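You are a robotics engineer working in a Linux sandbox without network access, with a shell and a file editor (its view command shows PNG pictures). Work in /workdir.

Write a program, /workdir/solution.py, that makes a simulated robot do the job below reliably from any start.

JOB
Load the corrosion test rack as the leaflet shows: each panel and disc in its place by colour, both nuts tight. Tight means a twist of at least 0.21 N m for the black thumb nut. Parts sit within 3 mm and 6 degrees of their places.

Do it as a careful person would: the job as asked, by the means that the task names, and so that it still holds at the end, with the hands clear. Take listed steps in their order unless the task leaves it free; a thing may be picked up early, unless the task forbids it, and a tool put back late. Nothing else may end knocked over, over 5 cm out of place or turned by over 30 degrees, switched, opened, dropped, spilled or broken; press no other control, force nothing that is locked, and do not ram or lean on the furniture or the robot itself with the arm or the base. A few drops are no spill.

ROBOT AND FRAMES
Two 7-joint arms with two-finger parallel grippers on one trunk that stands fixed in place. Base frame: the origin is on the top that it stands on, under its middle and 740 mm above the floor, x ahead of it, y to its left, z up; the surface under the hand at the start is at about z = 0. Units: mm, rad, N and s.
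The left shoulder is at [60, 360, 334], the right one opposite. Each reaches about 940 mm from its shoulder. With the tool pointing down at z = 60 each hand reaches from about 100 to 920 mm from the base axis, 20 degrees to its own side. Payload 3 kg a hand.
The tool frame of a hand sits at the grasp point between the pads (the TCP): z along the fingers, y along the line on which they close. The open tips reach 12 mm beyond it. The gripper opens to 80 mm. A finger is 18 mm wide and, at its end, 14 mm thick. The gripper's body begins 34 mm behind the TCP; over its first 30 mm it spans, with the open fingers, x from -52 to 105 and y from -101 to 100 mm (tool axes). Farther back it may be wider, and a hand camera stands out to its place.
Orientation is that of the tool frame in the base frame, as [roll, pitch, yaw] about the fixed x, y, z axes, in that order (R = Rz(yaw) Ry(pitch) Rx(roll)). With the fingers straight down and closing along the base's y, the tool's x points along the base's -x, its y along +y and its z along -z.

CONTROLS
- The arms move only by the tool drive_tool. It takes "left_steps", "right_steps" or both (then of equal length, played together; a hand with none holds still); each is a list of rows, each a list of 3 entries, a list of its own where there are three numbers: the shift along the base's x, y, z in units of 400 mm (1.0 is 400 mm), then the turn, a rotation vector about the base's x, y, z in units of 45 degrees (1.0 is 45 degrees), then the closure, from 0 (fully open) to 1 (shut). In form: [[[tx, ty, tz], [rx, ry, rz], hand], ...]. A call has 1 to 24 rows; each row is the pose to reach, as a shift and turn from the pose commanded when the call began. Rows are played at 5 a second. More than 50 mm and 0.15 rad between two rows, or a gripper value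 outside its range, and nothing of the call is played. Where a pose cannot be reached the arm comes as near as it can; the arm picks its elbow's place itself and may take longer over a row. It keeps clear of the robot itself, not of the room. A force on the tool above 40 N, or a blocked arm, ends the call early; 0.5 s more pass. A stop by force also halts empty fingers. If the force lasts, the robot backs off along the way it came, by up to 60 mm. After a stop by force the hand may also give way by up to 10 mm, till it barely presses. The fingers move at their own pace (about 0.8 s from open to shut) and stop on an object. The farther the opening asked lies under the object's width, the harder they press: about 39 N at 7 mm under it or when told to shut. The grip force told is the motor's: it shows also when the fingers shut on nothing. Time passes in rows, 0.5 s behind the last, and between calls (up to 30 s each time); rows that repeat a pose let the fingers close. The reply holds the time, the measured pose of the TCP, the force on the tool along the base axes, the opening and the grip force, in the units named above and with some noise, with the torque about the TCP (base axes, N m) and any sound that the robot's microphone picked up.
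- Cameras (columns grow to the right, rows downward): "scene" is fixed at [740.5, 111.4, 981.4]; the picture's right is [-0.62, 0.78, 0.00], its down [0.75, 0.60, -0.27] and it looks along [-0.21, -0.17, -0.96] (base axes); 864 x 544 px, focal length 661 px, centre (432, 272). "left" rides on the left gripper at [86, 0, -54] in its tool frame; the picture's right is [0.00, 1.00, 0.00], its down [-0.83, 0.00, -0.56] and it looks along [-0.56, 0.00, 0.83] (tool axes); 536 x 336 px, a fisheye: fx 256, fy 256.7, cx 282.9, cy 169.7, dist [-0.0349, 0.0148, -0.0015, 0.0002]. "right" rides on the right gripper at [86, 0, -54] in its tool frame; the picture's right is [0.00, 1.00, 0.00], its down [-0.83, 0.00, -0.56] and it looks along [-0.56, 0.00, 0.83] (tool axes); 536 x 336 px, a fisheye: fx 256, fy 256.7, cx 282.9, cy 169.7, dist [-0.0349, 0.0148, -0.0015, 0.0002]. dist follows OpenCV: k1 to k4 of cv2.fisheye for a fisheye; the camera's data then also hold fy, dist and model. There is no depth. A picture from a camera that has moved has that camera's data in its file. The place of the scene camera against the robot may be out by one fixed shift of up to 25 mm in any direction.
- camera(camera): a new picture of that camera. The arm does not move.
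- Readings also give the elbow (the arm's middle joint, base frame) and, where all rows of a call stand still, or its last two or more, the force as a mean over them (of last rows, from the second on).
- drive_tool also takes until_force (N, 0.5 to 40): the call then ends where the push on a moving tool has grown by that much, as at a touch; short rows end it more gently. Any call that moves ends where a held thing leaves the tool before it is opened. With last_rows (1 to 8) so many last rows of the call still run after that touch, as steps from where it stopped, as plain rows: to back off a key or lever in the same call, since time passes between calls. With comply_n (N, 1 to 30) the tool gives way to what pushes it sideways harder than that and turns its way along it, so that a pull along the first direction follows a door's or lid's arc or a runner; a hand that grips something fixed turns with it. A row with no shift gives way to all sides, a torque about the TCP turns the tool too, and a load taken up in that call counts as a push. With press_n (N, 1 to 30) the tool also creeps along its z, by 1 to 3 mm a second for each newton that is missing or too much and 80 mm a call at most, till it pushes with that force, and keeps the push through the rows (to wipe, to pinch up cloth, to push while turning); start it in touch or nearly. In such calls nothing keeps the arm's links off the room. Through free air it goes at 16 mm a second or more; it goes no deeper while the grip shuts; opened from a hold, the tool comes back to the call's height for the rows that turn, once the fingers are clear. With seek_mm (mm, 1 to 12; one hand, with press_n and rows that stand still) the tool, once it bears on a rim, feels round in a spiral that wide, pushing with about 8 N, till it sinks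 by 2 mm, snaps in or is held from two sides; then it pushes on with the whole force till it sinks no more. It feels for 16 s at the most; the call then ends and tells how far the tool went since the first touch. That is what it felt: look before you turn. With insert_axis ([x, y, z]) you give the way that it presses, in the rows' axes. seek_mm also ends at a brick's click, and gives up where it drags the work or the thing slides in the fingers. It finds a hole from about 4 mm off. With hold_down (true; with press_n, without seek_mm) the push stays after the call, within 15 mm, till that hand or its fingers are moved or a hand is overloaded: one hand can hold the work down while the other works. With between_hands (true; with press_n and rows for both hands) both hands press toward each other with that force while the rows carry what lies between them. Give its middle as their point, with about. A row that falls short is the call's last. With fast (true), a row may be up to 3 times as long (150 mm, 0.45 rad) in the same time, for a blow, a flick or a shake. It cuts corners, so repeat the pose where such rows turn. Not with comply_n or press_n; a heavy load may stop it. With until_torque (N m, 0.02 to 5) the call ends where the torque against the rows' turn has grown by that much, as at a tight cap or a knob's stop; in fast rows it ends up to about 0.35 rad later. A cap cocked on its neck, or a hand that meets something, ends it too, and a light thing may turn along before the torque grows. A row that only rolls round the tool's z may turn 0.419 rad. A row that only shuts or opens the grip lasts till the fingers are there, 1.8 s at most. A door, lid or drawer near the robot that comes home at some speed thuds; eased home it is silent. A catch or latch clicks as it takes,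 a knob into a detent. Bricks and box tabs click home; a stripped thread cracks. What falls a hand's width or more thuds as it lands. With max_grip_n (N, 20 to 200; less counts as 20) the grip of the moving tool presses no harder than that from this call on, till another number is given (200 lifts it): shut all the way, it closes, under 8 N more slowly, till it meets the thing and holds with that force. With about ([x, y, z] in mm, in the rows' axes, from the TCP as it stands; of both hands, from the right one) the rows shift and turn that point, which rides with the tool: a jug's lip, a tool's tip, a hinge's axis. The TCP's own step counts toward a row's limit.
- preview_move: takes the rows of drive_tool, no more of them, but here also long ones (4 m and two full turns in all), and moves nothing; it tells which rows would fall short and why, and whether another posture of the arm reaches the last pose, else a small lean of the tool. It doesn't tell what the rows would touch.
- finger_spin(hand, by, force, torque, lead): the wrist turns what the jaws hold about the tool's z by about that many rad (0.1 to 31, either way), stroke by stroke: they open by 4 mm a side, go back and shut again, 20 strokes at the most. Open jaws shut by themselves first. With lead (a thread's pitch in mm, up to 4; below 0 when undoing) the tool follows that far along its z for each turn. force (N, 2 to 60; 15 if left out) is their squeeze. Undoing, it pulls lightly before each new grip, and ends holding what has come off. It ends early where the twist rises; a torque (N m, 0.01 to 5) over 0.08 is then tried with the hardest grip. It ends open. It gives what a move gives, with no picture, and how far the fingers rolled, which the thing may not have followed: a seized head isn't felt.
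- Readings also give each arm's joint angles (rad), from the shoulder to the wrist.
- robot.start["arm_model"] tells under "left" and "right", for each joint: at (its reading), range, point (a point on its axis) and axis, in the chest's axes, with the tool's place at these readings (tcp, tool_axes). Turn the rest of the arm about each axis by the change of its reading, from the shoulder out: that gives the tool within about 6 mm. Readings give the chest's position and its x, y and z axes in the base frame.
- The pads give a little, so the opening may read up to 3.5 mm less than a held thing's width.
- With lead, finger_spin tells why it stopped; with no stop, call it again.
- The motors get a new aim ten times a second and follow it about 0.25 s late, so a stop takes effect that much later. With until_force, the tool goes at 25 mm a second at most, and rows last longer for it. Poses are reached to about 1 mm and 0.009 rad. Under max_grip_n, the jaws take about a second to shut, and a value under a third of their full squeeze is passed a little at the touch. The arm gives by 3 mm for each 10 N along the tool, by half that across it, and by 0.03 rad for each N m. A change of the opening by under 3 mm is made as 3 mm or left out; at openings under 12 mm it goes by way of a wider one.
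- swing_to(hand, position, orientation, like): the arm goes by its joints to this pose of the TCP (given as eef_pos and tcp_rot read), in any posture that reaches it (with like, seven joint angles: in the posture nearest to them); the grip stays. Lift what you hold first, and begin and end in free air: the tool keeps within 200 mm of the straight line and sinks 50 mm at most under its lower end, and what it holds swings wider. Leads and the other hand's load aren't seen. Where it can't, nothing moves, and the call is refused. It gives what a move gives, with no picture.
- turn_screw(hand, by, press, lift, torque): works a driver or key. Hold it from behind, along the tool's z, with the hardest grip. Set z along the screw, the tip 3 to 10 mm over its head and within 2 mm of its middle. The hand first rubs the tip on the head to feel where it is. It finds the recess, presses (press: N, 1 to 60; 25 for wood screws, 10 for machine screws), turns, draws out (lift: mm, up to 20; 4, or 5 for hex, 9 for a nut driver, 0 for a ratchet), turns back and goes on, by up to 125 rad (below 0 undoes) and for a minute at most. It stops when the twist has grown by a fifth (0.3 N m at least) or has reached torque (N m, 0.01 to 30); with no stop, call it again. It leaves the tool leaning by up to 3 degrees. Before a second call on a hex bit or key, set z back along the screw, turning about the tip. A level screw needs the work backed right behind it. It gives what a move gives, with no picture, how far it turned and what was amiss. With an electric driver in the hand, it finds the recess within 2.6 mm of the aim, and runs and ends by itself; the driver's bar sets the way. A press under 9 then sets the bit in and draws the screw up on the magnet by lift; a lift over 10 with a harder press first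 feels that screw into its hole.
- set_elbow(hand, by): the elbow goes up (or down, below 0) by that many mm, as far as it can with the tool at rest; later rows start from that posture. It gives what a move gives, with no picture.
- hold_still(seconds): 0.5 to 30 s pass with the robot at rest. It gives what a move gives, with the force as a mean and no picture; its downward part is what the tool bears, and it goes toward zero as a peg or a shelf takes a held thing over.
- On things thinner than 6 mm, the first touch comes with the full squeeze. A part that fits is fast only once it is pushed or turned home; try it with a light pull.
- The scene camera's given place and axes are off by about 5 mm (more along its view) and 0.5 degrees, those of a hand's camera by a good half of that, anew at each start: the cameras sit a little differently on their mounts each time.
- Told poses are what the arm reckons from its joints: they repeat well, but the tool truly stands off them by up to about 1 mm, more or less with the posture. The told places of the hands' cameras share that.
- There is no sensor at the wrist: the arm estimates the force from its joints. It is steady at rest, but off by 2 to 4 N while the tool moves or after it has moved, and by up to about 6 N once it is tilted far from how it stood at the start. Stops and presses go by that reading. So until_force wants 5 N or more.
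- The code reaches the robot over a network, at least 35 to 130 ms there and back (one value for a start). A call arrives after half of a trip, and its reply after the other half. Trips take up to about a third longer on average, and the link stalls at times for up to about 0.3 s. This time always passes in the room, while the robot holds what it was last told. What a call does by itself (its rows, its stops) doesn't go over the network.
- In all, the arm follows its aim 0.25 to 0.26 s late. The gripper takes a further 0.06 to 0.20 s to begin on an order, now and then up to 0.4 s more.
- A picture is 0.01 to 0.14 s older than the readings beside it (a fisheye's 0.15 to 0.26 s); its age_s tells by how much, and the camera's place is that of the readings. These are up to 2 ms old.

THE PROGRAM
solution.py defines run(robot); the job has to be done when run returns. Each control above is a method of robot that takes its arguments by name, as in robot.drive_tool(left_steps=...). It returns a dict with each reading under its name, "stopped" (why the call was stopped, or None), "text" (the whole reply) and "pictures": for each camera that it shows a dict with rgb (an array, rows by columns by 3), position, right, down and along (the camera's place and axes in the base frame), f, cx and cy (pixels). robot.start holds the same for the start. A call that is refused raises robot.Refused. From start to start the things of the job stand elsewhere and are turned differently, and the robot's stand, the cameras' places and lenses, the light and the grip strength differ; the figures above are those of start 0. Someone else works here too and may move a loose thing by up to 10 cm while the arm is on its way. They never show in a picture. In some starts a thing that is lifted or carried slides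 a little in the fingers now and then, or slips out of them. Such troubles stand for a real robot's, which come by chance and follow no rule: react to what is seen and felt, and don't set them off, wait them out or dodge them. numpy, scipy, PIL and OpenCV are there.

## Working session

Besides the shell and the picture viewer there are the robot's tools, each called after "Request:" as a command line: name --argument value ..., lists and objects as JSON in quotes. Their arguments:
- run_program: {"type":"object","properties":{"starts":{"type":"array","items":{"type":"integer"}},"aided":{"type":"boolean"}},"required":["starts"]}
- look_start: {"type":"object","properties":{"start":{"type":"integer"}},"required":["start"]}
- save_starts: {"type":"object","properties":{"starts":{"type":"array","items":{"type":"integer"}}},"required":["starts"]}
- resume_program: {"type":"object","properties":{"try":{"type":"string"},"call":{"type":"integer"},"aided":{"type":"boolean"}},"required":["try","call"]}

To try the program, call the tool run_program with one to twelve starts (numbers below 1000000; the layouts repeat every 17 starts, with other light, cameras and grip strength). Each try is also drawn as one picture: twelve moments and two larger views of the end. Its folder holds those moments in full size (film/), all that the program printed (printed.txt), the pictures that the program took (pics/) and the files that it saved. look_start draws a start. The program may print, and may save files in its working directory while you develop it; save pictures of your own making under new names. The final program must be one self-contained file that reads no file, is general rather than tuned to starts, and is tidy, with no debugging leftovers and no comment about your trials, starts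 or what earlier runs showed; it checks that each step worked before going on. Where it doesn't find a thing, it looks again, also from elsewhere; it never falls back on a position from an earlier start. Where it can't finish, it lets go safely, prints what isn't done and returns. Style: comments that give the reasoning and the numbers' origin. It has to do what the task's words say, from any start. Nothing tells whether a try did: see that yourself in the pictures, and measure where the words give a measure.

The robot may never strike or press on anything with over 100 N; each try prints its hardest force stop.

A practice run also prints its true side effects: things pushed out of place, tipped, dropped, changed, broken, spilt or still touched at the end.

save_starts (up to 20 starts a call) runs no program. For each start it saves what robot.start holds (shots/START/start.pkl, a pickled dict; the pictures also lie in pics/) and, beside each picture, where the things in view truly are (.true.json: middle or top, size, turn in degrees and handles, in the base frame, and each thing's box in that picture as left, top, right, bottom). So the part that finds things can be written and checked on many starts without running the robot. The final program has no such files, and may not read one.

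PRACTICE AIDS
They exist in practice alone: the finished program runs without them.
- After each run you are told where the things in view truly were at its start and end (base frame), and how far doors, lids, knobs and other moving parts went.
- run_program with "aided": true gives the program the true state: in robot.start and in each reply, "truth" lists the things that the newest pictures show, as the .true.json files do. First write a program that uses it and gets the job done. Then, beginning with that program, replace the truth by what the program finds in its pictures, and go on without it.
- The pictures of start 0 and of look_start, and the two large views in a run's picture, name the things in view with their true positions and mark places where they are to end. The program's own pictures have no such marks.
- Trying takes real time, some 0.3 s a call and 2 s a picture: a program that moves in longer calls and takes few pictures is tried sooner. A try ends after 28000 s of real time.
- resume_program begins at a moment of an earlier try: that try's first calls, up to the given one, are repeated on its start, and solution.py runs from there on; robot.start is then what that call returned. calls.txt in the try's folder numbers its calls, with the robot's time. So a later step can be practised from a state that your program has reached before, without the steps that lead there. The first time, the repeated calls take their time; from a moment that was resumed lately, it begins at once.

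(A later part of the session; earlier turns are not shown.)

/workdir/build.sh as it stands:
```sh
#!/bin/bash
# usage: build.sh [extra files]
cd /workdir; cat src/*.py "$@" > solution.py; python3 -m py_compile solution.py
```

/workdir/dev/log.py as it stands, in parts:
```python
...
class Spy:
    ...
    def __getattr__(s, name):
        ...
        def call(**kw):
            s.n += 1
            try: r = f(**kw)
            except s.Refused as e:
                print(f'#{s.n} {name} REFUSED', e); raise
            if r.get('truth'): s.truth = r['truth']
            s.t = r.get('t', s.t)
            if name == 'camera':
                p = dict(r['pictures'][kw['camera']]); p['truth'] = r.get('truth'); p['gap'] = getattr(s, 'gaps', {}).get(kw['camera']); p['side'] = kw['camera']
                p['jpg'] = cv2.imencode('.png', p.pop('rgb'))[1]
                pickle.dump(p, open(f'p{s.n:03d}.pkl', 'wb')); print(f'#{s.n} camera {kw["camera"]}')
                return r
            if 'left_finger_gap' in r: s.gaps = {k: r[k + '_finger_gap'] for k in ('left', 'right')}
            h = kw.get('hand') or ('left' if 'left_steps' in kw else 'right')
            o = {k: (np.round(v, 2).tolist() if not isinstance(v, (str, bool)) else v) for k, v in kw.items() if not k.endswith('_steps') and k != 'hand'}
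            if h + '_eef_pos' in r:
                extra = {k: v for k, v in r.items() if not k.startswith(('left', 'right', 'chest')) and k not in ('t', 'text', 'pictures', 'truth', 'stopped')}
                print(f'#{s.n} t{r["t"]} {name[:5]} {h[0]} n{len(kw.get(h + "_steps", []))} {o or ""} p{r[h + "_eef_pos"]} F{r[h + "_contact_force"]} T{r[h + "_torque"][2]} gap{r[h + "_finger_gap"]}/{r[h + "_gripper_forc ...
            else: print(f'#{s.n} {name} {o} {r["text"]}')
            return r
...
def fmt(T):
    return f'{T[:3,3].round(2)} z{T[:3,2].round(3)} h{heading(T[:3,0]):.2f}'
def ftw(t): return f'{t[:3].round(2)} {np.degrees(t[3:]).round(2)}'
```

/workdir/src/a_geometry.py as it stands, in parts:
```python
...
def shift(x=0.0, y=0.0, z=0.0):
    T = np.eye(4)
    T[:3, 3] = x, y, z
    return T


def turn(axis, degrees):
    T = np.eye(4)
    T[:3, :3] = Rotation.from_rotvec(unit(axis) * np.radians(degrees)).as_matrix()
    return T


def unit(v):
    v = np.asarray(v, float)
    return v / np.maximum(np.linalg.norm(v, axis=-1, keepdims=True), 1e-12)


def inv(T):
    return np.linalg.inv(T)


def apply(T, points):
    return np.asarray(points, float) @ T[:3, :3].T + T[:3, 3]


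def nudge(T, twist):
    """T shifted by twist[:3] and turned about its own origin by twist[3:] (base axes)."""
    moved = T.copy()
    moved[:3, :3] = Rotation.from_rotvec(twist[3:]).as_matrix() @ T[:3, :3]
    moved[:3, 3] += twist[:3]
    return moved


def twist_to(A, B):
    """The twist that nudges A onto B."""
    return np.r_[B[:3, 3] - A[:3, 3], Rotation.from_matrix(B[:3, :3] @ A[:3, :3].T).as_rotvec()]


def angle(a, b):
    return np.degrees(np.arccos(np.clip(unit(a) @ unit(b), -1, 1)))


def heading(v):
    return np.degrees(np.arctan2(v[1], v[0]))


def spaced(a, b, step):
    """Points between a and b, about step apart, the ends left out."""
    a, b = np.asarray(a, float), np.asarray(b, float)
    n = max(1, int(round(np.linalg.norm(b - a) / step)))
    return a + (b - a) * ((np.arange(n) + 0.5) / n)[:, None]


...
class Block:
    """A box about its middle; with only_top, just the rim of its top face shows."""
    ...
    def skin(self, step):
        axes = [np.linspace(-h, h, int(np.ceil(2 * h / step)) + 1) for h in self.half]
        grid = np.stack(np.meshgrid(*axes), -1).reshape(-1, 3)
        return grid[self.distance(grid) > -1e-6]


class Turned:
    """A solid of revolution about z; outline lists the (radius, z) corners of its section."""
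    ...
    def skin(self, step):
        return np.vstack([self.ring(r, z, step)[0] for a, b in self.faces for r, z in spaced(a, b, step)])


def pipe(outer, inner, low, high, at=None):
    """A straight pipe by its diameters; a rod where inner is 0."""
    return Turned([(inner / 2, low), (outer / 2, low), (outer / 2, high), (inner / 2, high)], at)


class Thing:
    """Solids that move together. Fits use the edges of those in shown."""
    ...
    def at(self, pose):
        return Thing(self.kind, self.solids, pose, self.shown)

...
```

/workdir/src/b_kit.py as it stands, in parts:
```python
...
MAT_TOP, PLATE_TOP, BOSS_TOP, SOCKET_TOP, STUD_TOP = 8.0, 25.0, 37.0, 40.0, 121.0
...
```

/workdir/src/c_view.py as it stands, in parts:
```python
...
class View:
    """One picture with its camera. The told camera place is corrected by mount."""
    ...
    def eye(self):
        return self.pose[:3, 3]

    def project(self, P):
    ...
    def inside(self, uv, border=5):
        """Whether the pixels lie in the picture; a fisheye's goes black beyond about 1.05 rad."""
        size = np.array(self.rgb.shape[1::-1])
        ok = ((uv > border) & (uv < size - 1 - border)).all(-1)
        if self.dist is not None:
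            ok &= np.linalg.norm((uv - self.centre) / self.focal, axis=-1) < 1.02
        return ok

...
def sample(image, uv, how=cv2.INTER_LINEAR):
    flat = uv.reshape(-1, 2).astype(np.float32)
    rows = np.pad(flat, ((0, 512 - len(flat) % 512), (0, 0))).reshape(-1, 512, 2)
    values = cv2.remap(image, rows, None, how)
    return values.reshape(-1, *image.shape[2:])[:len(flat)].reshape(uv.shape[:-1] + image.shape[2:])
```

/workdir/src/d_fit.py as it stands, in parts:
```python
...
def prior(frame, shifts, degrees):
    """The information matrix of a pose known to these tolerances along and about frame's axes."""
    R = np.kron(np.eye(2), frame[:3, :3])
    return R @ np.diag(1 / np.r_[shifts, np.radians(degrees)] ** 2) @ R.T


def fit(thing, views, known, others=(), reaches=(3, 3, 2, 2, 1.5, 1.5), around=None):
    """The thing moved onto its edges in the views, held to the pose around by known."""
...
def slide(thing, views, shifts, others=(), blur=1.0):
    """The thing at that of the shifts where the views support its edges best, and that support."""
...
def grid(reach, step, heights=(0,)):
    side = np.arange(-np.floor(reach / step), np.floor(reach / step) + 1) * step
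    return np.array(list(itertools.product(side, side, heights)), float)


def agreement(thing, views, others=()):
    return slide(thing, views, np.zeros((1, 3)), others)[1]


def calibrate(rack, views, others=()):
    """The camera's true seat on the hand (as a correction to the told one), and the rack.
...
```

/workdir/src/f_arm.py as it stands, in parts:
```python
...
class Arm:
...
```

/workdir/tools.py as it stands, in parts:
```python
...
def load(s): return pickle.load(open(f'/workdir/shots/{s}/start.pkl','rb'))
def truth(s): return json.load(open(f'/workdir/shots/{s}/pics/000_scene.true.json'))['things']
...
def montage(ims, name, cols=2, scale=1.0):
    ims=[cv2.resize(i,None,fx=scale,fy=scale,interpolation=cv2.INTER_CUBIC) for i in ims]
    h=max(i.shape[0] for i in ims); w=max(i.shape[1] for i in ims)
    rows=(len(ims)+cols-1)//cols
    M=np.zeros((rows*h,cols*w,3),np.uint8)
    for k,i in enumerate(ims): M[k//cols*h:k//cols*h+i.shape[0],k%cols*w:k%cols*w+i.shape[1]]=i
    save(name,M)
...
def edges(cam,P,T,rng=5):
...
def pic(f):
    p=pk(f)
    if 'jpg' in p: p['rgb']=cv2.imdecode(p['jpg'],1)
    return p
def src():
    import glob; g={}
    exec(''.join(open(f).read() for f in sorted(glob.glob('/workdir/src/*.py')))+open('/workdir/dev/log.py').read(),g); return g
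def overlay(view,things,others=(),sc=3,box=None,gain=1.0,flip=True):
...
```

View /workdir/v/m.png

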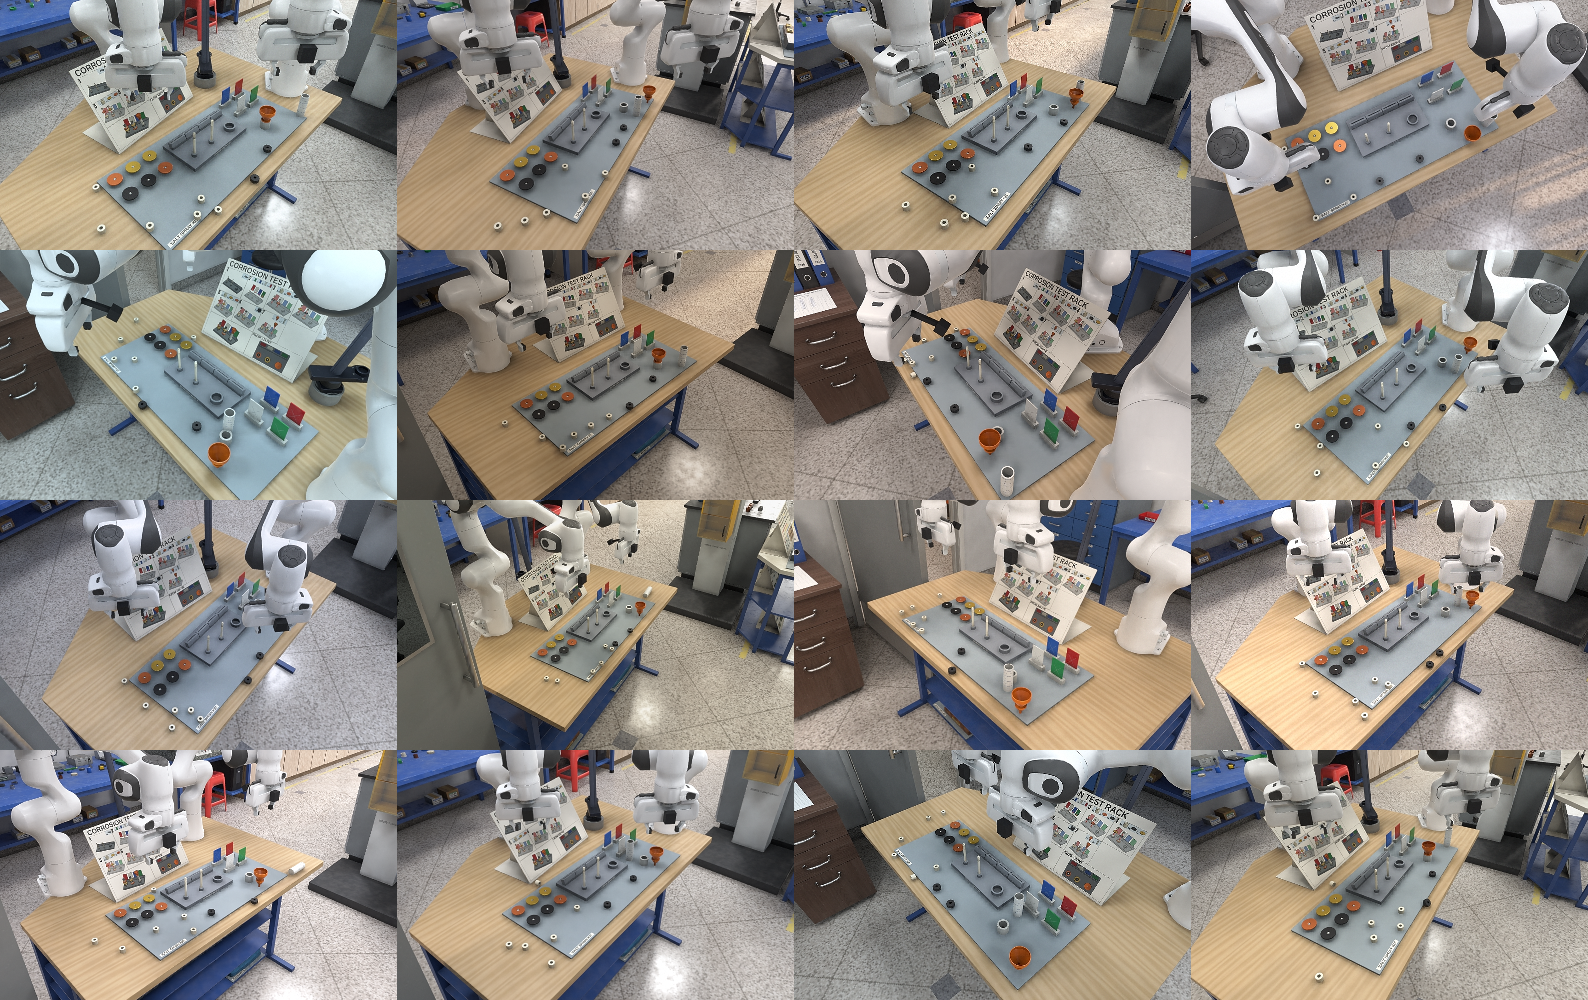

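```bash
cd /workdir && cat > t2.py <<'EOF'
from tools import *
g=src(); globals().update(g)
import time
def find_mat(views):
    cell=5.0
    xs,ys=np.arange(-200,1200,cell),np.arange(-900,900,cell)
    P=np.stack([*np.meshgrid(xs,ys),np.full((len(ys),len(xs)),MAT_TOP)],-1)
    east=np.zeros(P.shape[:2],np.float32); north=east.copy()
    for view in views:
        uv=view.project(P)
        r,_,b=np.moveaxis(np.log(sample(view.smooth,uv)+8),-1,0)
        warmth=cv2.GaussianBlur(r-b,(0,0),1.5)
        ok=cv2.erode(view.inside(uv).astype(np.uint8),np.ones((7,7)))
        gx,gy=(cv2.Sobel(warmth,-1,*d,scale=1/8)*ok for d in((1,0),(0,1)))
        size=np.hypot(gx,gy)+0.05
        east+=gx/size; north+=gy/size
    best=(-np.inf,)
    rim,out=[],[]
    for n,(a,b) in zip((X,Y,-X,-Y),(((160,-350),(160,350)),((160,350),(-160,350)),((-160,350),(-160,-350)),((-160,-350),(160,-350)))):
        line=spaced((*a,0),(*b,0),cell); rim.append(line); out.append(np.tile(n,(len(line),1)))
    rim,out=np.vstack(rim),np.vstack(out)
    for yaw in range(-90,90,2):
        T=turn(Z,yaw); cells=np.round(apply(T,rim)[:,1::-1]/cell).astype(int)+80
        score=0
        for field,part in zip((east,north),apply(T,out).T):
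            kernel=np.zeros((161,161),np.float32); kernel[tuple(cells.T)]=part
            score=score+cv2.filter2D(field,-1,kernel,borderType=cv2.BORDER_CONSTANT)
        k=np.unravel_index(score.argmax(),score.shape)
        best=max(best,(score[k]/len(rim),xs[k[1]],ys[k[0]],yaw))
    return best
for s in range(17):
    st=load(s); t=time.time()
    vs=[View(p) for p in st['pictures'].values()]
    tr=truth(s); d=[x for x in tr if 'red' in x['name']][0] if isinstance(tr,list) else None
    b=find_mat(vs)
    print(s,np.round(b,2),round(time.time()-t,1),apply(inv(shift(b[1],b[2])@turn(Z,b[3])),d['middle']).round(0), np.round(st['left_eef_pos']),np.round(st['right_eef_pos']))
EOF
python3 t2.py 2>&1 | tail -20
```

```text
Traceback (most recent call last):
  File "/workdir/t2.py", line 36, in <module>
    print(s,np.round(b,2),round(time.time()-t,1),apply(inv(shift(b[1],b[2])@turn(Z,b[3])),d['middle']).round(0), np.round(st['left_eef_pos']),np.round(st['right_eef_pos']))
                                                                                          ~^^^^^^^^^^
KeyError: 'middle'
```

```bash
cd /workdir && python3 -c "
from tools import *
print(truth(0)[0])" && sed -i "s/d\['middle'\]/d.get('middle_mm',d.get('position',[v for k,v in d.items() if 'middle' in k or 'pos' in k][0]))/" t2.py && python3 t2.py 2>&1 | tail -20
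```

```text
{'name': 'steel disc', 'centre': [465.0, -246.0, 20.0], 'size': [46.0, 46.0, 5.0], 'yaw': 90.0, 'tilt': 0, 'foot_top_z': [17.0, 22.0], 'box': [377, 167, 389, 181]}
Traceback (most recent call last):
  File "/workdir/t2.py", line 36, in <module>
    print(s,np.round(b,2),round(time.time()-t,1),apply(inv(shift(b[1],b[2])@turn(Z,b[3])),d.get('middle_mm',d.get('position',[v for k,v in d.items() if 'middle' in k or 'pos' in k][0]))).round(0), np.round(st['left_eef_pos']),np.round(st['right_eef_pos']))
                                                                                                                             ~~~~~~~~~~~~~~~~~~~~~~~~~~~~~~~~~~~~~~~~~~~~~~~~~~~~~~~^^^
IndexError: list index out of range
```

```bash
cd /workdir && python3 - <<'EOF'
import re
s=open('t2.py').read()
s=s.replace("d.get('middle_mm',d.get('position',[v for k,v in d.items() if 'middle' in k or 'pos' in k][0]))","d['centre']")
open('t2.py','w').write(s)
EOF
python3 t2.py 2>&1 | tail -20
```

```text
0 [  0.84 495.    10.    -2.  ] 1.0 [-120.  286.   48.] [515. 220. 282.] [ 566. -212.  320.]
1 [  0.81 435.     0.    44.  ] 1.0 [-128.  305.   48.] [508. 188. 340.] [ 482. -180.  256.]
2 [  0.92 435.     0.    44.  ] 1.0 [-128.  305.   48.] [655. 240. 343.] [ 498. -240.  309.]
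3 [   0.97  505.   -195.      2.  ] 1.1 [-110.  299.   48.] [486.  19. 335.] [ 432. -497.  254.]
4 [  0.78 495.   -90.    -2.  ] 1.0 [-120.  286.   48.] [651. 162. 309.] [ 543. -421.  261.]
5 [  0.76 415.   -10.    44.  ] 1.1 [-106.  299.   48.] [678. 139. 316.] [ 460. -319.  297.]
6 [  0.79 495.   -85.    -2.  ] 1.1 [-120.  281.   48.] [543.  94. 340.] [ 518. -414.  355.]
7 [  0.7 420.    5.   44. ] 1.1 [-120.  291.   48.] [543. 190. 290.] [ 551. -223.  260.]
8 [  0.75 430.    10.    44.  ] 1.1 [-131.  295.   48.] [650. 242. 288.] [ 517. -312.  269.]
9 [  0.82 435.     0.    46.  ] 1.1 [-117.  310.   48.] [579. 126. 253.] [ 508. -316.  296.]
10 [  0.86 495.   -85.    -2.  ] 1.1 [-120.  281.   48.] [520. 148. 300.] [ 508. -305.  339.]
11 [  0.98 510.    10.    -2.  ] 1.0 [-135.  285.   48.] [511. 160. 351.] [ 506. -284.  298.]
12 [  0.81 425.     0.    44.  ] 1.0 [-120.  298.   48.] [528. 208. 260.] [ 482. -270.  288.]
13 [  0.75 495.     5.     2.  ] 1.0 [-100.  299.   48.] [576. 267. 313.] [ 571. -244.  303.]
14 [  0.64 465.   -35.    46.  ] 1.0 [-114.  305.   48.] [567. 159. 284.] [ 493. -265.  283.]
15 [   1.21  505.   -195.     -2.  ] 1.0 [-130.  291.   48.] [482. -56. 271.] [ 375. -371.  261.]
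16 [  0.81 465.   -45.    46.  ] 0.9 [-107.  312.   48.] [538. 191. 267.] [ 491. -281.  275.]
```

```bash
cd /workdir && python3 - <<'EOF'
from tools import *
g=src(); globals().update(g)
st=load(0)
class R: start=st
for side in('left','right'):
    A=Arm(R,side); print(side,A.limits.round(2).tolist(),A.zero.round(2),A.pivots[1].round(),A.axes[6].round(2))
EOF
head -c 600 runs/007_start0/printed.txt; grep -n preview -A3 runs/007_start0/printed.txt | head -8 | cut -c1-600
python3 -c "
from tools import *
import glob
print(sorted(f.split('/')[-1] for f in glob.glob('runs/004_start0/*.pkl')))"
```

```text
left [[-2.86, 2.86], [-1.73, 1.73], [-2.86, 2.86], [0.1, 3.04], [-2.86, 2.86], [-0.58, 3.12], [-3.65, 2.08]] [ 0.22 -0.15  0.08  2.38  0.02  0.91  0.29] [ 60. 360. 334.] [-0. -0.  1.]
right [[-2.86, 2.86], [-1.73, 1.73], [-2.86, 2.86], [0.1, 3.04], [-2.86, 2.86], [-0.58, 3.12], [-3.65, 2.08]] [ 0.2  -0.05  0.09  2.16  0.01  1.03  0.28] [  60. -360.  334.] [ 0.  0. -1.]
#1 t2.8 drive r n10  p[379.4, -520.2, 329.4] F[-0.8, 2.1, -1.6] T-0.04 gap80.0/0.1  
#2 preview_move {} left hand would fall short: row 3 (row 3: the arm is stretched; short by 417.0 mm and 0.0 rad; no clear posture reaches the last pose from here)
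left hand would fall short: row 3 (row 3: the arm is stretched; short by 417.0 mm and 0.0 rad; no clear posture reaches the last pose from here)
#3 t5.0 drive l n8  p[478.8, 10.3, 164.7] F[-0.5, 0.5, 0.2] T0.09 gap80.0/0.0  
#4 camera left
   q [0.398 0.372 0.253 2.002 0.131 1.061 0.567] [ 0.06 -0.   -0.06 -0.    0.03  0.01 -0.02]
#5 t8.5 drive l n12:#2 preview_move {} left hand would fall short: row 3 (row 3: the arm is stretched; short by 417.0 mm and 0.0 rad; no clear posture reaches the last pose from here)
3-left hand would fall short: row 3 (row 3: the arm is stretched; short by 417.0 mm and 0.0 rad; no clear posture reaches the last pose from here)
4-#3 t5.0 drive l n8  p[478.8, 10.3, 164.7] F[-0.5, 0.5, 0.2] T0.09 gap80.0/0.0  
5-#4 camera left
['disc0.pkl', 'disc1.pkl', 'disc2.pkl', 'disc3.pkl', 'disc4.pkl', 'disc5.pkl', 'fun0.pkl', 'fun1.pkl', 'fun2.pkl', 'fun3.pkl', 'fun4.pkl', 'leaf3.pkl', 'leaf4.pkl', 'leaf5.pkl', 'leaf8.pkl', 'nut0.pkl', 'nut1.pkl', 'nut2.pkl', 'pan0.pkl', 'pan1.pkl', 'pan2.pkl', 'pan3.pkl', 'rack0.pkl', 'rack1.pkl', 'rack2.pkl', 'rack3.pkl', 'rack4.pkl', 'rack5.pkl', 'rack6.pkl', 'rack7.pkl', 'rack8.pkl', 'rack9.pkl', 'scene.pkl', 'spacer0.pkl', 'spacer1.pkl']
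```

```bash
cd /workdir && python3 -c "
from tools import *
ims=[]
for n in ['fun0','fun1','fun2','fun3','fun4','pan0']:
    p=pic('runs/004_start0/%s.pkl'%n); ims.append(np.ascontiguousarray(p['rgb'][::-1,::-1]))
montage(ims,'m.png',3,1)"
```

```text
(no output)
```

View /workdir/v/m.png

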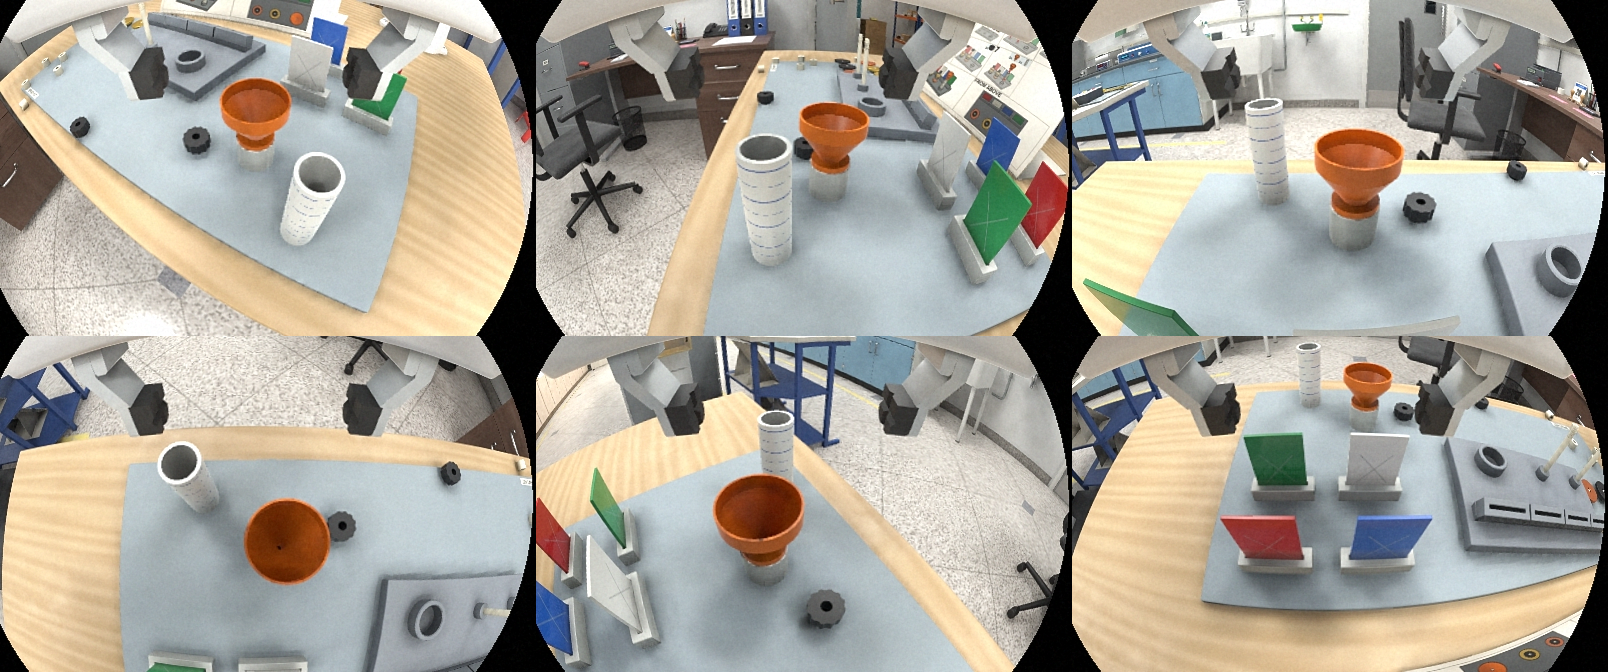

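```bash
cd /workdir && cat > src/b_kit.py <<'EOF'


# ---------------------------------------------------------------- the kit
# Sizes in mm, measured in the hand cameras' pictures and by the jaws' opening. A thing's frame
# has z up as it stands; parts have their origin in the middle of their length.

MAT_TOP, PLATE_TOP, BOSS_TOP, SOCKET_TOP, STUD_TOP = 8.0, 26.0, 38.0, 41.0, 122.0
MAT_SIZE, PLATE_SIZE = np.array([320.0, 700.0]), np.array([149.0, 269.0])

# The rack's frame lies on the table under the middle of the plate, x from slots to studs.
STUDS = [shift(34.6, -95.0), shift(34.6, -12.0)]
SOCKET = shift(34.6, 85.2)
SLOTS = [shift(-45.4, y, 49.0) @ turn(Y, -20) for y in (-96, -32, 32, 96)]
SLOT_DEPTH = 18.0


def make_mat():
    """Its frame lies on the table, x away from the leaflet, which stands along a long side."""
    return Thing("mat", [Block((*MAT_SIZE, MAT_TOP), shift(z=MAT_TOP / 2), only_top=True)])


def make_table():
    return Thing("table", [Block((4000, 4000, 100), shift(z=-50))])


def make_leaflet():
    """An A3 card that leans back by 30 degrees, with its prop, in the mat's frame."""
    return Thing("leaflet", [Block((40, 430, 330), shift(-205) @ turn(Y, -30) @ shift(-20, 0, 145))])


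def make_rack():
    shown = [Block((*PLATE_SIZE, 18), shift(z=PLATE_TOP - 9), only_top=True),
             pipe(41, 31.5, PLATE_TOP, SOCKET_TOP, SOCKET)]
    for stud in STUDS:
        shown += [Turned([(0, BOSS_TOP), (3.9, BOSS_TOP), (3.9, STUD_TOP - 1), (3, STUD_TOP), (0, STUD_TOP)], stud),
                  pipe(19.5, 0, PLATE_TOP, BOSS_TOP, stud)]
    shown += [Block((4.1, 49.5, 1), slot @ shift(z=-0.5), only_top=True) for slot in SLOTS]
    blocks = [Block((16, 62, 24), slot @ shift(z=-12)) for slot in SLOTS]
    return Thing("rack", shown + blocks, shown=shown)


def make_fingers(gap):
    """The fingers in the tool frame: the task's figures, the rest as the other camera shows it."""
    solids = []
    for side in (-1, 1):
        solids += [Block((18, 14, 18), shift(0, side * (gap / 2 + 7), 3)),
                   Block((20, 14, 14), shift(0, side * (gap / 2 + 14), -13)),
                   Block((22, 27, 16), shift(0, side * (gap / 2 + 13.5), -28))]
    return Thing("fingers", solids)


# The gripper's body in two tiers, its clamp, the camera, the camera's stalk and the wrist.
HAND = Thing("hand", [Block((44, 202, 28), shift(z=-51)), Block((62, 202, 55), shift(z=-90)),
                      Block((24, 40, 40), shift(-41, 0, -64)),
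                      Block((30, 30, 24), shift(92, 0, -64) @ turn(Y, -34)),
                      Block((66, 10, 10), shift(55, 0, -79) @ turn(Y, -22)),
                      pipe(190, 0, -160, -117), pipe(110, 0, -300, -160)])

SHAPES = {
    "panel": [Block((3, 48, 80))],
    "disc": [Turned([(4.75, -2.5), (22.6, -2.5), (22.8, 2.3), (4.75, 2.5)])],
    "spacer": [pipe(19.8, 9.6, -8, 8)],
    "nut": [Turned([(4.2, -8), (8, -8), (8, -4), (13.4, -4), (13.4, 8), (4.2, 8)])],
    "tube": [Turned([(0, -45), (15, -45), (15, 45), (12, 45), (12, -42), (0, -42)])],
    "funnel": [Turned([(2, -36), (4, -36), (4, -10), (17, -10), (17, -6), (6, -6), (28, 24), (28, 36),
                       (26, 36), (26, 24), (2, -6)])],
}
EOF
cat > src/f_arm.py <<'EOF'


# ---------------------------------------------------------------- the arms

DOWN = np.diag([-1.0, 1, -1, 1])
FULL_GAP = 80.0


def tool(place, yaw=0.0, lean=0.0):
    """A tool pose with the fingers down; a lean above 0 lifts the hand's camera."""
    return shift(*place) @ turn(Z, yaw) @ turn(Y, lean) @ DOWN


def raised(pose, height):
    return shift(z=height) @ pose


def steps_between(A, B, mm, rad):
    twist = twist_to(A, B)
    n = int(np.ceil(max(np.linalg.norm(twist[:3]) / mm, np.linalg.norm(twist[3:]) / rad, 1e-6)))
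    return [nudge(A, twist * k / n) for k in range(1, n + 1)]


class Arm:
    def __init__(self, robot, side):
        self.robot, self.side = robot, side
        self.note(robot.start)
        self.aim = self.pose
        self.opening = self.gap
        self.mount = np.eye(4)
        model = robot.start["arm_model"][side]
        chest = shift(*robot.start["chest position"])
        chest[:3, :3] = np.array(robot.start["chest axes"]).T
        self.zero, self.limits = np.array(model["at"]), np.array(model["range"])
        self.pivots, self.axes = apply(chest, model["point"]), unit(model["axis"]) @ chest[:3, :3].T
        self.tool_at_zero = apply_axes = shift(*model["tcp"])
        apply_axes[:3, :3] = np.array(model["tool_axes"]).T
        self.tool_at_zero = chest @ apply_axes
        self.tool_at_zero = self.pose
        self.shoulder = self.pivots[1]
        self.camera = inv(self.pose) @ View(robot.start["pictures"][side]).told
        # With the tool down, this yaw against the arm's own heading is the middle of the last joint's range.
        self.mid_roll = 0.0
        self.mid_roll = self.posture(self.pose)[6] + np.degrees(self.limits[6].mean() - self.zero[6]) * self.axes[6, 2]

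    def note(self, reply):
        self.reply = reply
        self.pose = shift(*reply[self.side + "_eef_pos"])
        self.pose[:3, :3] = Rotation.from_euler("xyz", reply[self.side + "_tcp_rot"]).as_matrix()
        self.gap = reply[self.side + "_finger_gap"]
        self.joints = np.array(reply[self.side + "_joint angles"])

    # ---- reach

    def forward(self, joints):
        """The tool's pose and the Jacobian at these joint angles."""
        T, pivots, axes = np.eye(4), [], []
        turns = Rotation.from_rotvec(self.axes * (joints - self.zero)[:, None]).as_matrix()
        for pivot, axis, R in zip(self.pivots, self.axes, turns):
            pivots.append(apply(T, pivot))
            axes.append(T[:3, :3] @ axis)
            link = shift(*(pivot - R @ pivot))
            link[:3, :3] = R
            T = T @ link
        T = T @ self.tool_at_zero
        return T, np.vstack([np.cross(axes, T[:3, 3] - np.array(pivots)).T, np.array(axes).T])

    def solve(self, pose, joints):
        """Joint angles for a pose, from these on and with the elbow kept up; None out of reach."""
        scale = np.array([1, 1, 1, 300, 300, 300.0])
        for _ in range(25):
            T, J = self.forward(joints)
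            miss, J = twist_to(T, pose) * scale, J * scale[:, None]
            if np.linalg.norm(miss) < 1.0:
                return joints
            back = J.T @ inv(J @ J.T + 100 * np.eye(6))
            elbow_up = -0.3 * joints * np.eye(7)[2]
            step = back @ (miss - J @ elbow_up) + elbow_up
            joints = joints + step * min(1, 0.5 / np.abs(step).max())
        return None

    def room(self, pose):
        """How far (rad) the nearest joint is from its limit at a pose; the elbow also from being stretched."""
        joints = self.zero.copy()
        here, there = self.posture(self.tool_at_zero), self.posture(pose)
        joints[6] += np.radians(there[6] - here[6]) * self.axes[6, 2]
        joints[0] += np.radians(self.bearing(there[:3]) - self.bearing(here[:3])) * self.axes[0, 2]
        joints = self.solve(pose, joints)
        if joints is None:
            return -1.0
        return min((joints - self.limits[:, 0]).min(), (self.limits[:, 1] - joints).min(), joints[3] - 0.6)

    def bearing(self, place):
        return heading(place - self.shoulder)

    def posture(self, pose):
        """A pose as its place, its lean (a rotation vector) and its roll from the middle of the wrist's range."""
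        lean = unit(np.cross(-Z, pose[:3, 2])) * np.radians(angle(-Z, pose[:3, 2]))
        yaw = heading(-Rotation.from_rotvec(-lean).apply(pose[:3, 0]))
        return np.r_[pose[:3, 3], lean, (yaw - self.bearing(pose[:3, 3]) - self.mid_roll + 180) % 360 - 180]

    def course(self, start, goal, height, bulk):
        """Poses from start to goal that keep the points bulk (tool frame) above height on the way.

        The roll goes the way that the wrist can, and the hand keeps 280 mm from the shoulder,
        about where the folded elbow meets its limit.
        """
        a, b = self.posture(start), self.posture(goal)
        nearest = min(280, *(np.linalg.norm((p[:3] - self.shoulder)[:2]) for p in (a, b)))
        legs = int(np.ceil(np.abs((b - a) / [110, 110, 110, 0.35, 0.35, 0.35, 20]).max() + 1e-6))
        poses = []
        for p in np.linspace(a, b, legs + 1):
            out = p[:2] - self.shoulder[:2]
            p[:2] = self.shoulder[:2] + unit(out) * max(np.linalg.norm(out), nearest)
            pose = nudge(tool(p[:3], p[6] + self.mid_roll + self.bearing(p[:3])), np.r_[0, 0, 0, p[3:6]])
            poses.append(raised(pose, max(0, height - apply(pose, bulk)[:, 2].min())))
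        return poses + [goal]

    def reaches(self, poses):
        """Whether the robot itself finds that the hand can go through these poses."""
        reply = self.robot.preview_move(**{self.side + "_steps": self.rows(poses[-24:])})
        return "fall short" not in reply["text"]

    # ---- motion

    def rows(self, poses):
        twists = [twist_to(self.aim, pose) for pose in poses]
        closure = float(1 - self.opening / FULL_GAP)
        return [[(t[:3] / 400).tolist(), (t[3:] / (np.pi / 4)).tolist(), closure] for t in twists]

    def drive(self, poses, **options):
        """Play poses as rows; returns why that was stopped, or None."""
        for first in range(0, len(poses), 24):
            now = poses[first:first + 24]
            self.note(self.robot.drive_tool(**{self.side + "_steps": self.rows(now)}, **options))
            # Rows count from the commanded pose, which isn't told. The measured one scatters
            # by 1 mm round it, so it corrects the reckoning only a little, unless that is lost.
            off = twist_to(now[-1], self.pose)
            lost = self.reply["stopped"] or np.linalg.norm(off[:3]) > 3 or np.linalg.norm(off[3:]) > 0.03
            self.aim = self.pose if lost else nudge(now[-1], 0.3 * off)
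            if self.reply["stopped"]:
                return self.reply["stopped"]
        return None

    def move(self, *poses, pace=40.0, **options):
        """Go straight through the poses, pace mm a row, and rest for a row."""
        rows = [self.aim]
        for pose in poses:
            rows += steps_between(rows[-1], pose, pace, 0.13)
        return self.drive(rows[1:] + rows[-1:], **options)

    def jaws(self, opening, **options):
        self.opening = float(np.clip(opening, 0, FULL_GAP))
        return self.drive([self.aim], **options)

    def look(self):
        """A picture of the hand's camera; the arm has by then crept on, as the camera's place tells."""
        view = View(self.robot.camera(camera=self.side)["pictures"][self.side], self.mount)
        self.pose = view.told @ inv(self.camera)
        view.blockers = [HAND.at(self.pose), make_fingers(self.gap).at(self.pose)]
        return view
EOF
python3 - <<'EOF'
s=open('/workdir/src/f_arm.py').read()
s=s.replace('''        self.tool_at_zero = apply_axes = shift(*model["tcp"])
        apply_axes[:3, :3] = np.array(model["tool_axes"]).T
        self.tool_at_zero = chest @ apply_axes
''','')
open('/workdir/src/f_arm.py','w').write(s)
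EOF
cat > src/e_find.py <<'EOF'


# ---------------------------------------------------------------- finding things

def find_mat(views):
    """The mat, to about 20 mm: the rectangle round which the pictures turn from its blue to the wood's brown."""
    cell = 5.0
    xs, ys = np.arange(-200, 1200, cell), np.arange(-900, 900, cell)
    ground = np.stack([*np.meshgrid(xs, ys), np.full((len(ys), len(xs)), MAT_TOP)], -1)
    warming = np.zeros((2, len(ys), len(xs)), np.float32)
    for view in views:
        uv = view.project(ground)
        red, _, blue = np.moveaxis(np.log(sample(view.smooth, uv) + 8), -1, 0)
        warmth = cv2.GaussianBlur(red - blue, (0, 0), 1.5)
        slope = np.array([cv2.Sobel(warmth, -1, *d, scale=1 / 8) for d in ((1, 0), (0, 1))])
        slope *= cv2.erode(view.inside(uv).astype(np.uint8), np.ones((7, 7)))
        warming += slope / (np.hypot(*slope) + 0.05)
    rim, _ = make_mat().edges(Z, cell)
    outward = np.sign(rim) * (np.abs(rim) > np.r_[MAT_SIZE / 2 - 0.01, np.inf])
    found = []
    for yaw in range(-90, 90, 2):
        cells = np.round(apply(turn(Z, yaw), rim)[:, 1::-1] / cell).astype(int) + 80
        kernels = np.zeros((2, 161, 161), np.float32)
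        kernels[:, cells[:, 0], cells[:, 1]] = apply(turn(Z, yaw), outward)[:, :2].T
        score = sum(cv2.filter2D(w, -1, k, borderType=cv2.BORDER_CONSTANT) for w, k in zip(warming, kernels))
        row, column = np.unravel_index(score.argmax(), score.shape)
        found.append((score.max(), xs[column], ys[row], yaw))
    _, x, y, yaw = max(found)
    return make_mat().at(shift(x, y) @ turn(Z, yaw))


def find_rack(rack, views, reach, degrees, others=()):
    """The rack within reach (mm) and degrees of where it was thought, and how well the views bear it out."""
    tries = [slide(rack.at(rack.pose @ turn(Z, yaw)), views, grid(reach, 3), others, blur=1.8)
             for yaw in range(-degrees, degrees + 1, 2)]
    rack = fit(max(tries, key=lambda t: t[1])[0], views, prior(np.eye(4), (5, 5, 0.7), (0.15, 0.15, 2)), others)
    return rack, agreement(rack, views, others)
EOF
cat > exp/e7.py <<'EOF'
BULK=np.vstack([HAND.skin(40),make_fingers(80).skin(40)])
def vantage(arm,target,span,yaw,lean,height=140):
    opts=[(abs(dy)/30+abs(dl)/10,dy,dl) for dy in range(-180,180,15) for dl in (0,-10,-20,-30,-45,12)]
    for c,dy,dl in sorted(opts):
        T=tool((0,0,0),yaw+dy,lean+dl); cam=T@arm.camera
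        T=shift(*(target-cam[:3,3]-cam[:3,2]*span))@T
        T=raised(T,max(0,height-apply(T,BULK)[:,2].min()))
        if arm.room(T)<0.15: continue
        path=arm.course(arm.aim,T,height,BULK)
        if arm.reaches(path):
            print('  vantage',dy,dl); arm.move(*path); return arm.look()
def run(robot):
    robot=Spy(robot); R=Arm(robot,'right'); L=Arm(robot,'left')
    print(R.mid_roll,L.mid_roll)
    mat=find_mat([View(p) for p in robot.start['pictures'].values()]); yaw=heading(mat.pose[:3,0]); print('mat',fmt(mat.pose))
    park={R:tool((380,-520,330)),L:tool((400,480,330))}
    rack=None
    for arm,other,s in ((R,L,-1),(L,R,1)):
        other.move(*other.course(other.aim,park[other],140,BULK))
        views=[vantage(arm,apply(mat.pose,(30,s*v,0)),380,yaw,24) for v in (440,260,80)]
        if rack is None:
            rack,a=find_rack(make_rack().at(mat.pose),views[-1:],90,8); print('rack',fmt(rack.pose),a)
        base=arm.bearing(rack.place)+arm.mid_roll
        cv=[vantage(arm,apply(rack.pose,(0,0,40)),200,base+s*r,l) for r,l in ((70,20),(-20,-10),(-110,10))]
        arm.mount,rack=calibrate(rack,cv); print('mount',ftw(twist_to(np.eye(4),arm.mount)),'rack',fmt(rack.pose),[round(agreement(rack,[v]),2) for v in cv])
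EOF
python3 - <<'EOF'
s=open('/workdir/dev/log.py').read()
s=s.replace("""k not in ('t', 'text', 'pictures', 'truth', 'stopped')}""","""k not in ('t', 'text', 'pictures', 'truth', 'stopped')}""").replace("""{r["stopped"] or ""}""","""{(r["stopped"] or "").split("; the commanded")[0]}""").replace("""else: print(f'#{s.n} {name} {o} {r["text"]}')""","""else: print(f'#{s.n} {name} {o} {r["text"][:200]}')""")
open('/workdir/dev/log.py','w').write(s)
EOF
./build.sh dev/log.py exp/e7.py; python3 - <<'EOF'
from tools import *
g=src(); globals().update(g)
st=load(0)
class R: start=st
import time
for side in('left','right'):
    A=Arm(R,side); t=time.time(); print(A.mid_roll,[round(A.room(tool((465,10,200),y)),2) for y in range(-180,180,30)],time.time()-t)
    print([fmt(p) for p in A.course(A.pose,tool((465,10,60),170),140,HAND.skin(40))][:3])
print(fmt(find_mat([View(p) for p in st['pictures'].values()]).pose))
EOF
```

```text
-44.31295082680508 [np.float64(0.78), np.float64(0.78), np.float64(0.78), np.float64(0.78), np.float64(0.78), np.float64(0.78), np.float64(0.78), np.float64(0.78), np.float64(0.31), np.float64(-0.22), np.float64(0.18), np.float64(0.7)] 0.009101629257202148
['[515.  219.8 281.7] z[ 0. -0. -1.] h-179.91', '[509.44 196.49 257.07] z[ 0. -0. -1.] h158.74', '[503.89 173.18 232.43] z[ 0. -0. -1.] h137.42']
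44.73433549472711 [np.float64(0.83), np.float64(0.74), np.float64(0.21), np.float64(-0.25), np.float64(0.28), np.float64(0.8), np.float64(0.83), np.float64(0.83), np.float64(0.83), np.float64(0.83), np.float64(0.83), np.float64(0.83)] 0.00860595703125
['[ 566.1 -211.7  320.2] z[-0. -0. -1.] h179.97', '[ 553.46 -183.99  287.68] z[-0. -0. -1.] h-158.74', '[ 540.83 -156.27  255.15] z[-0. -0. -1.] h-137.42']
[495.  10.   0.] z[0. 0. 1.] h-2.00
```

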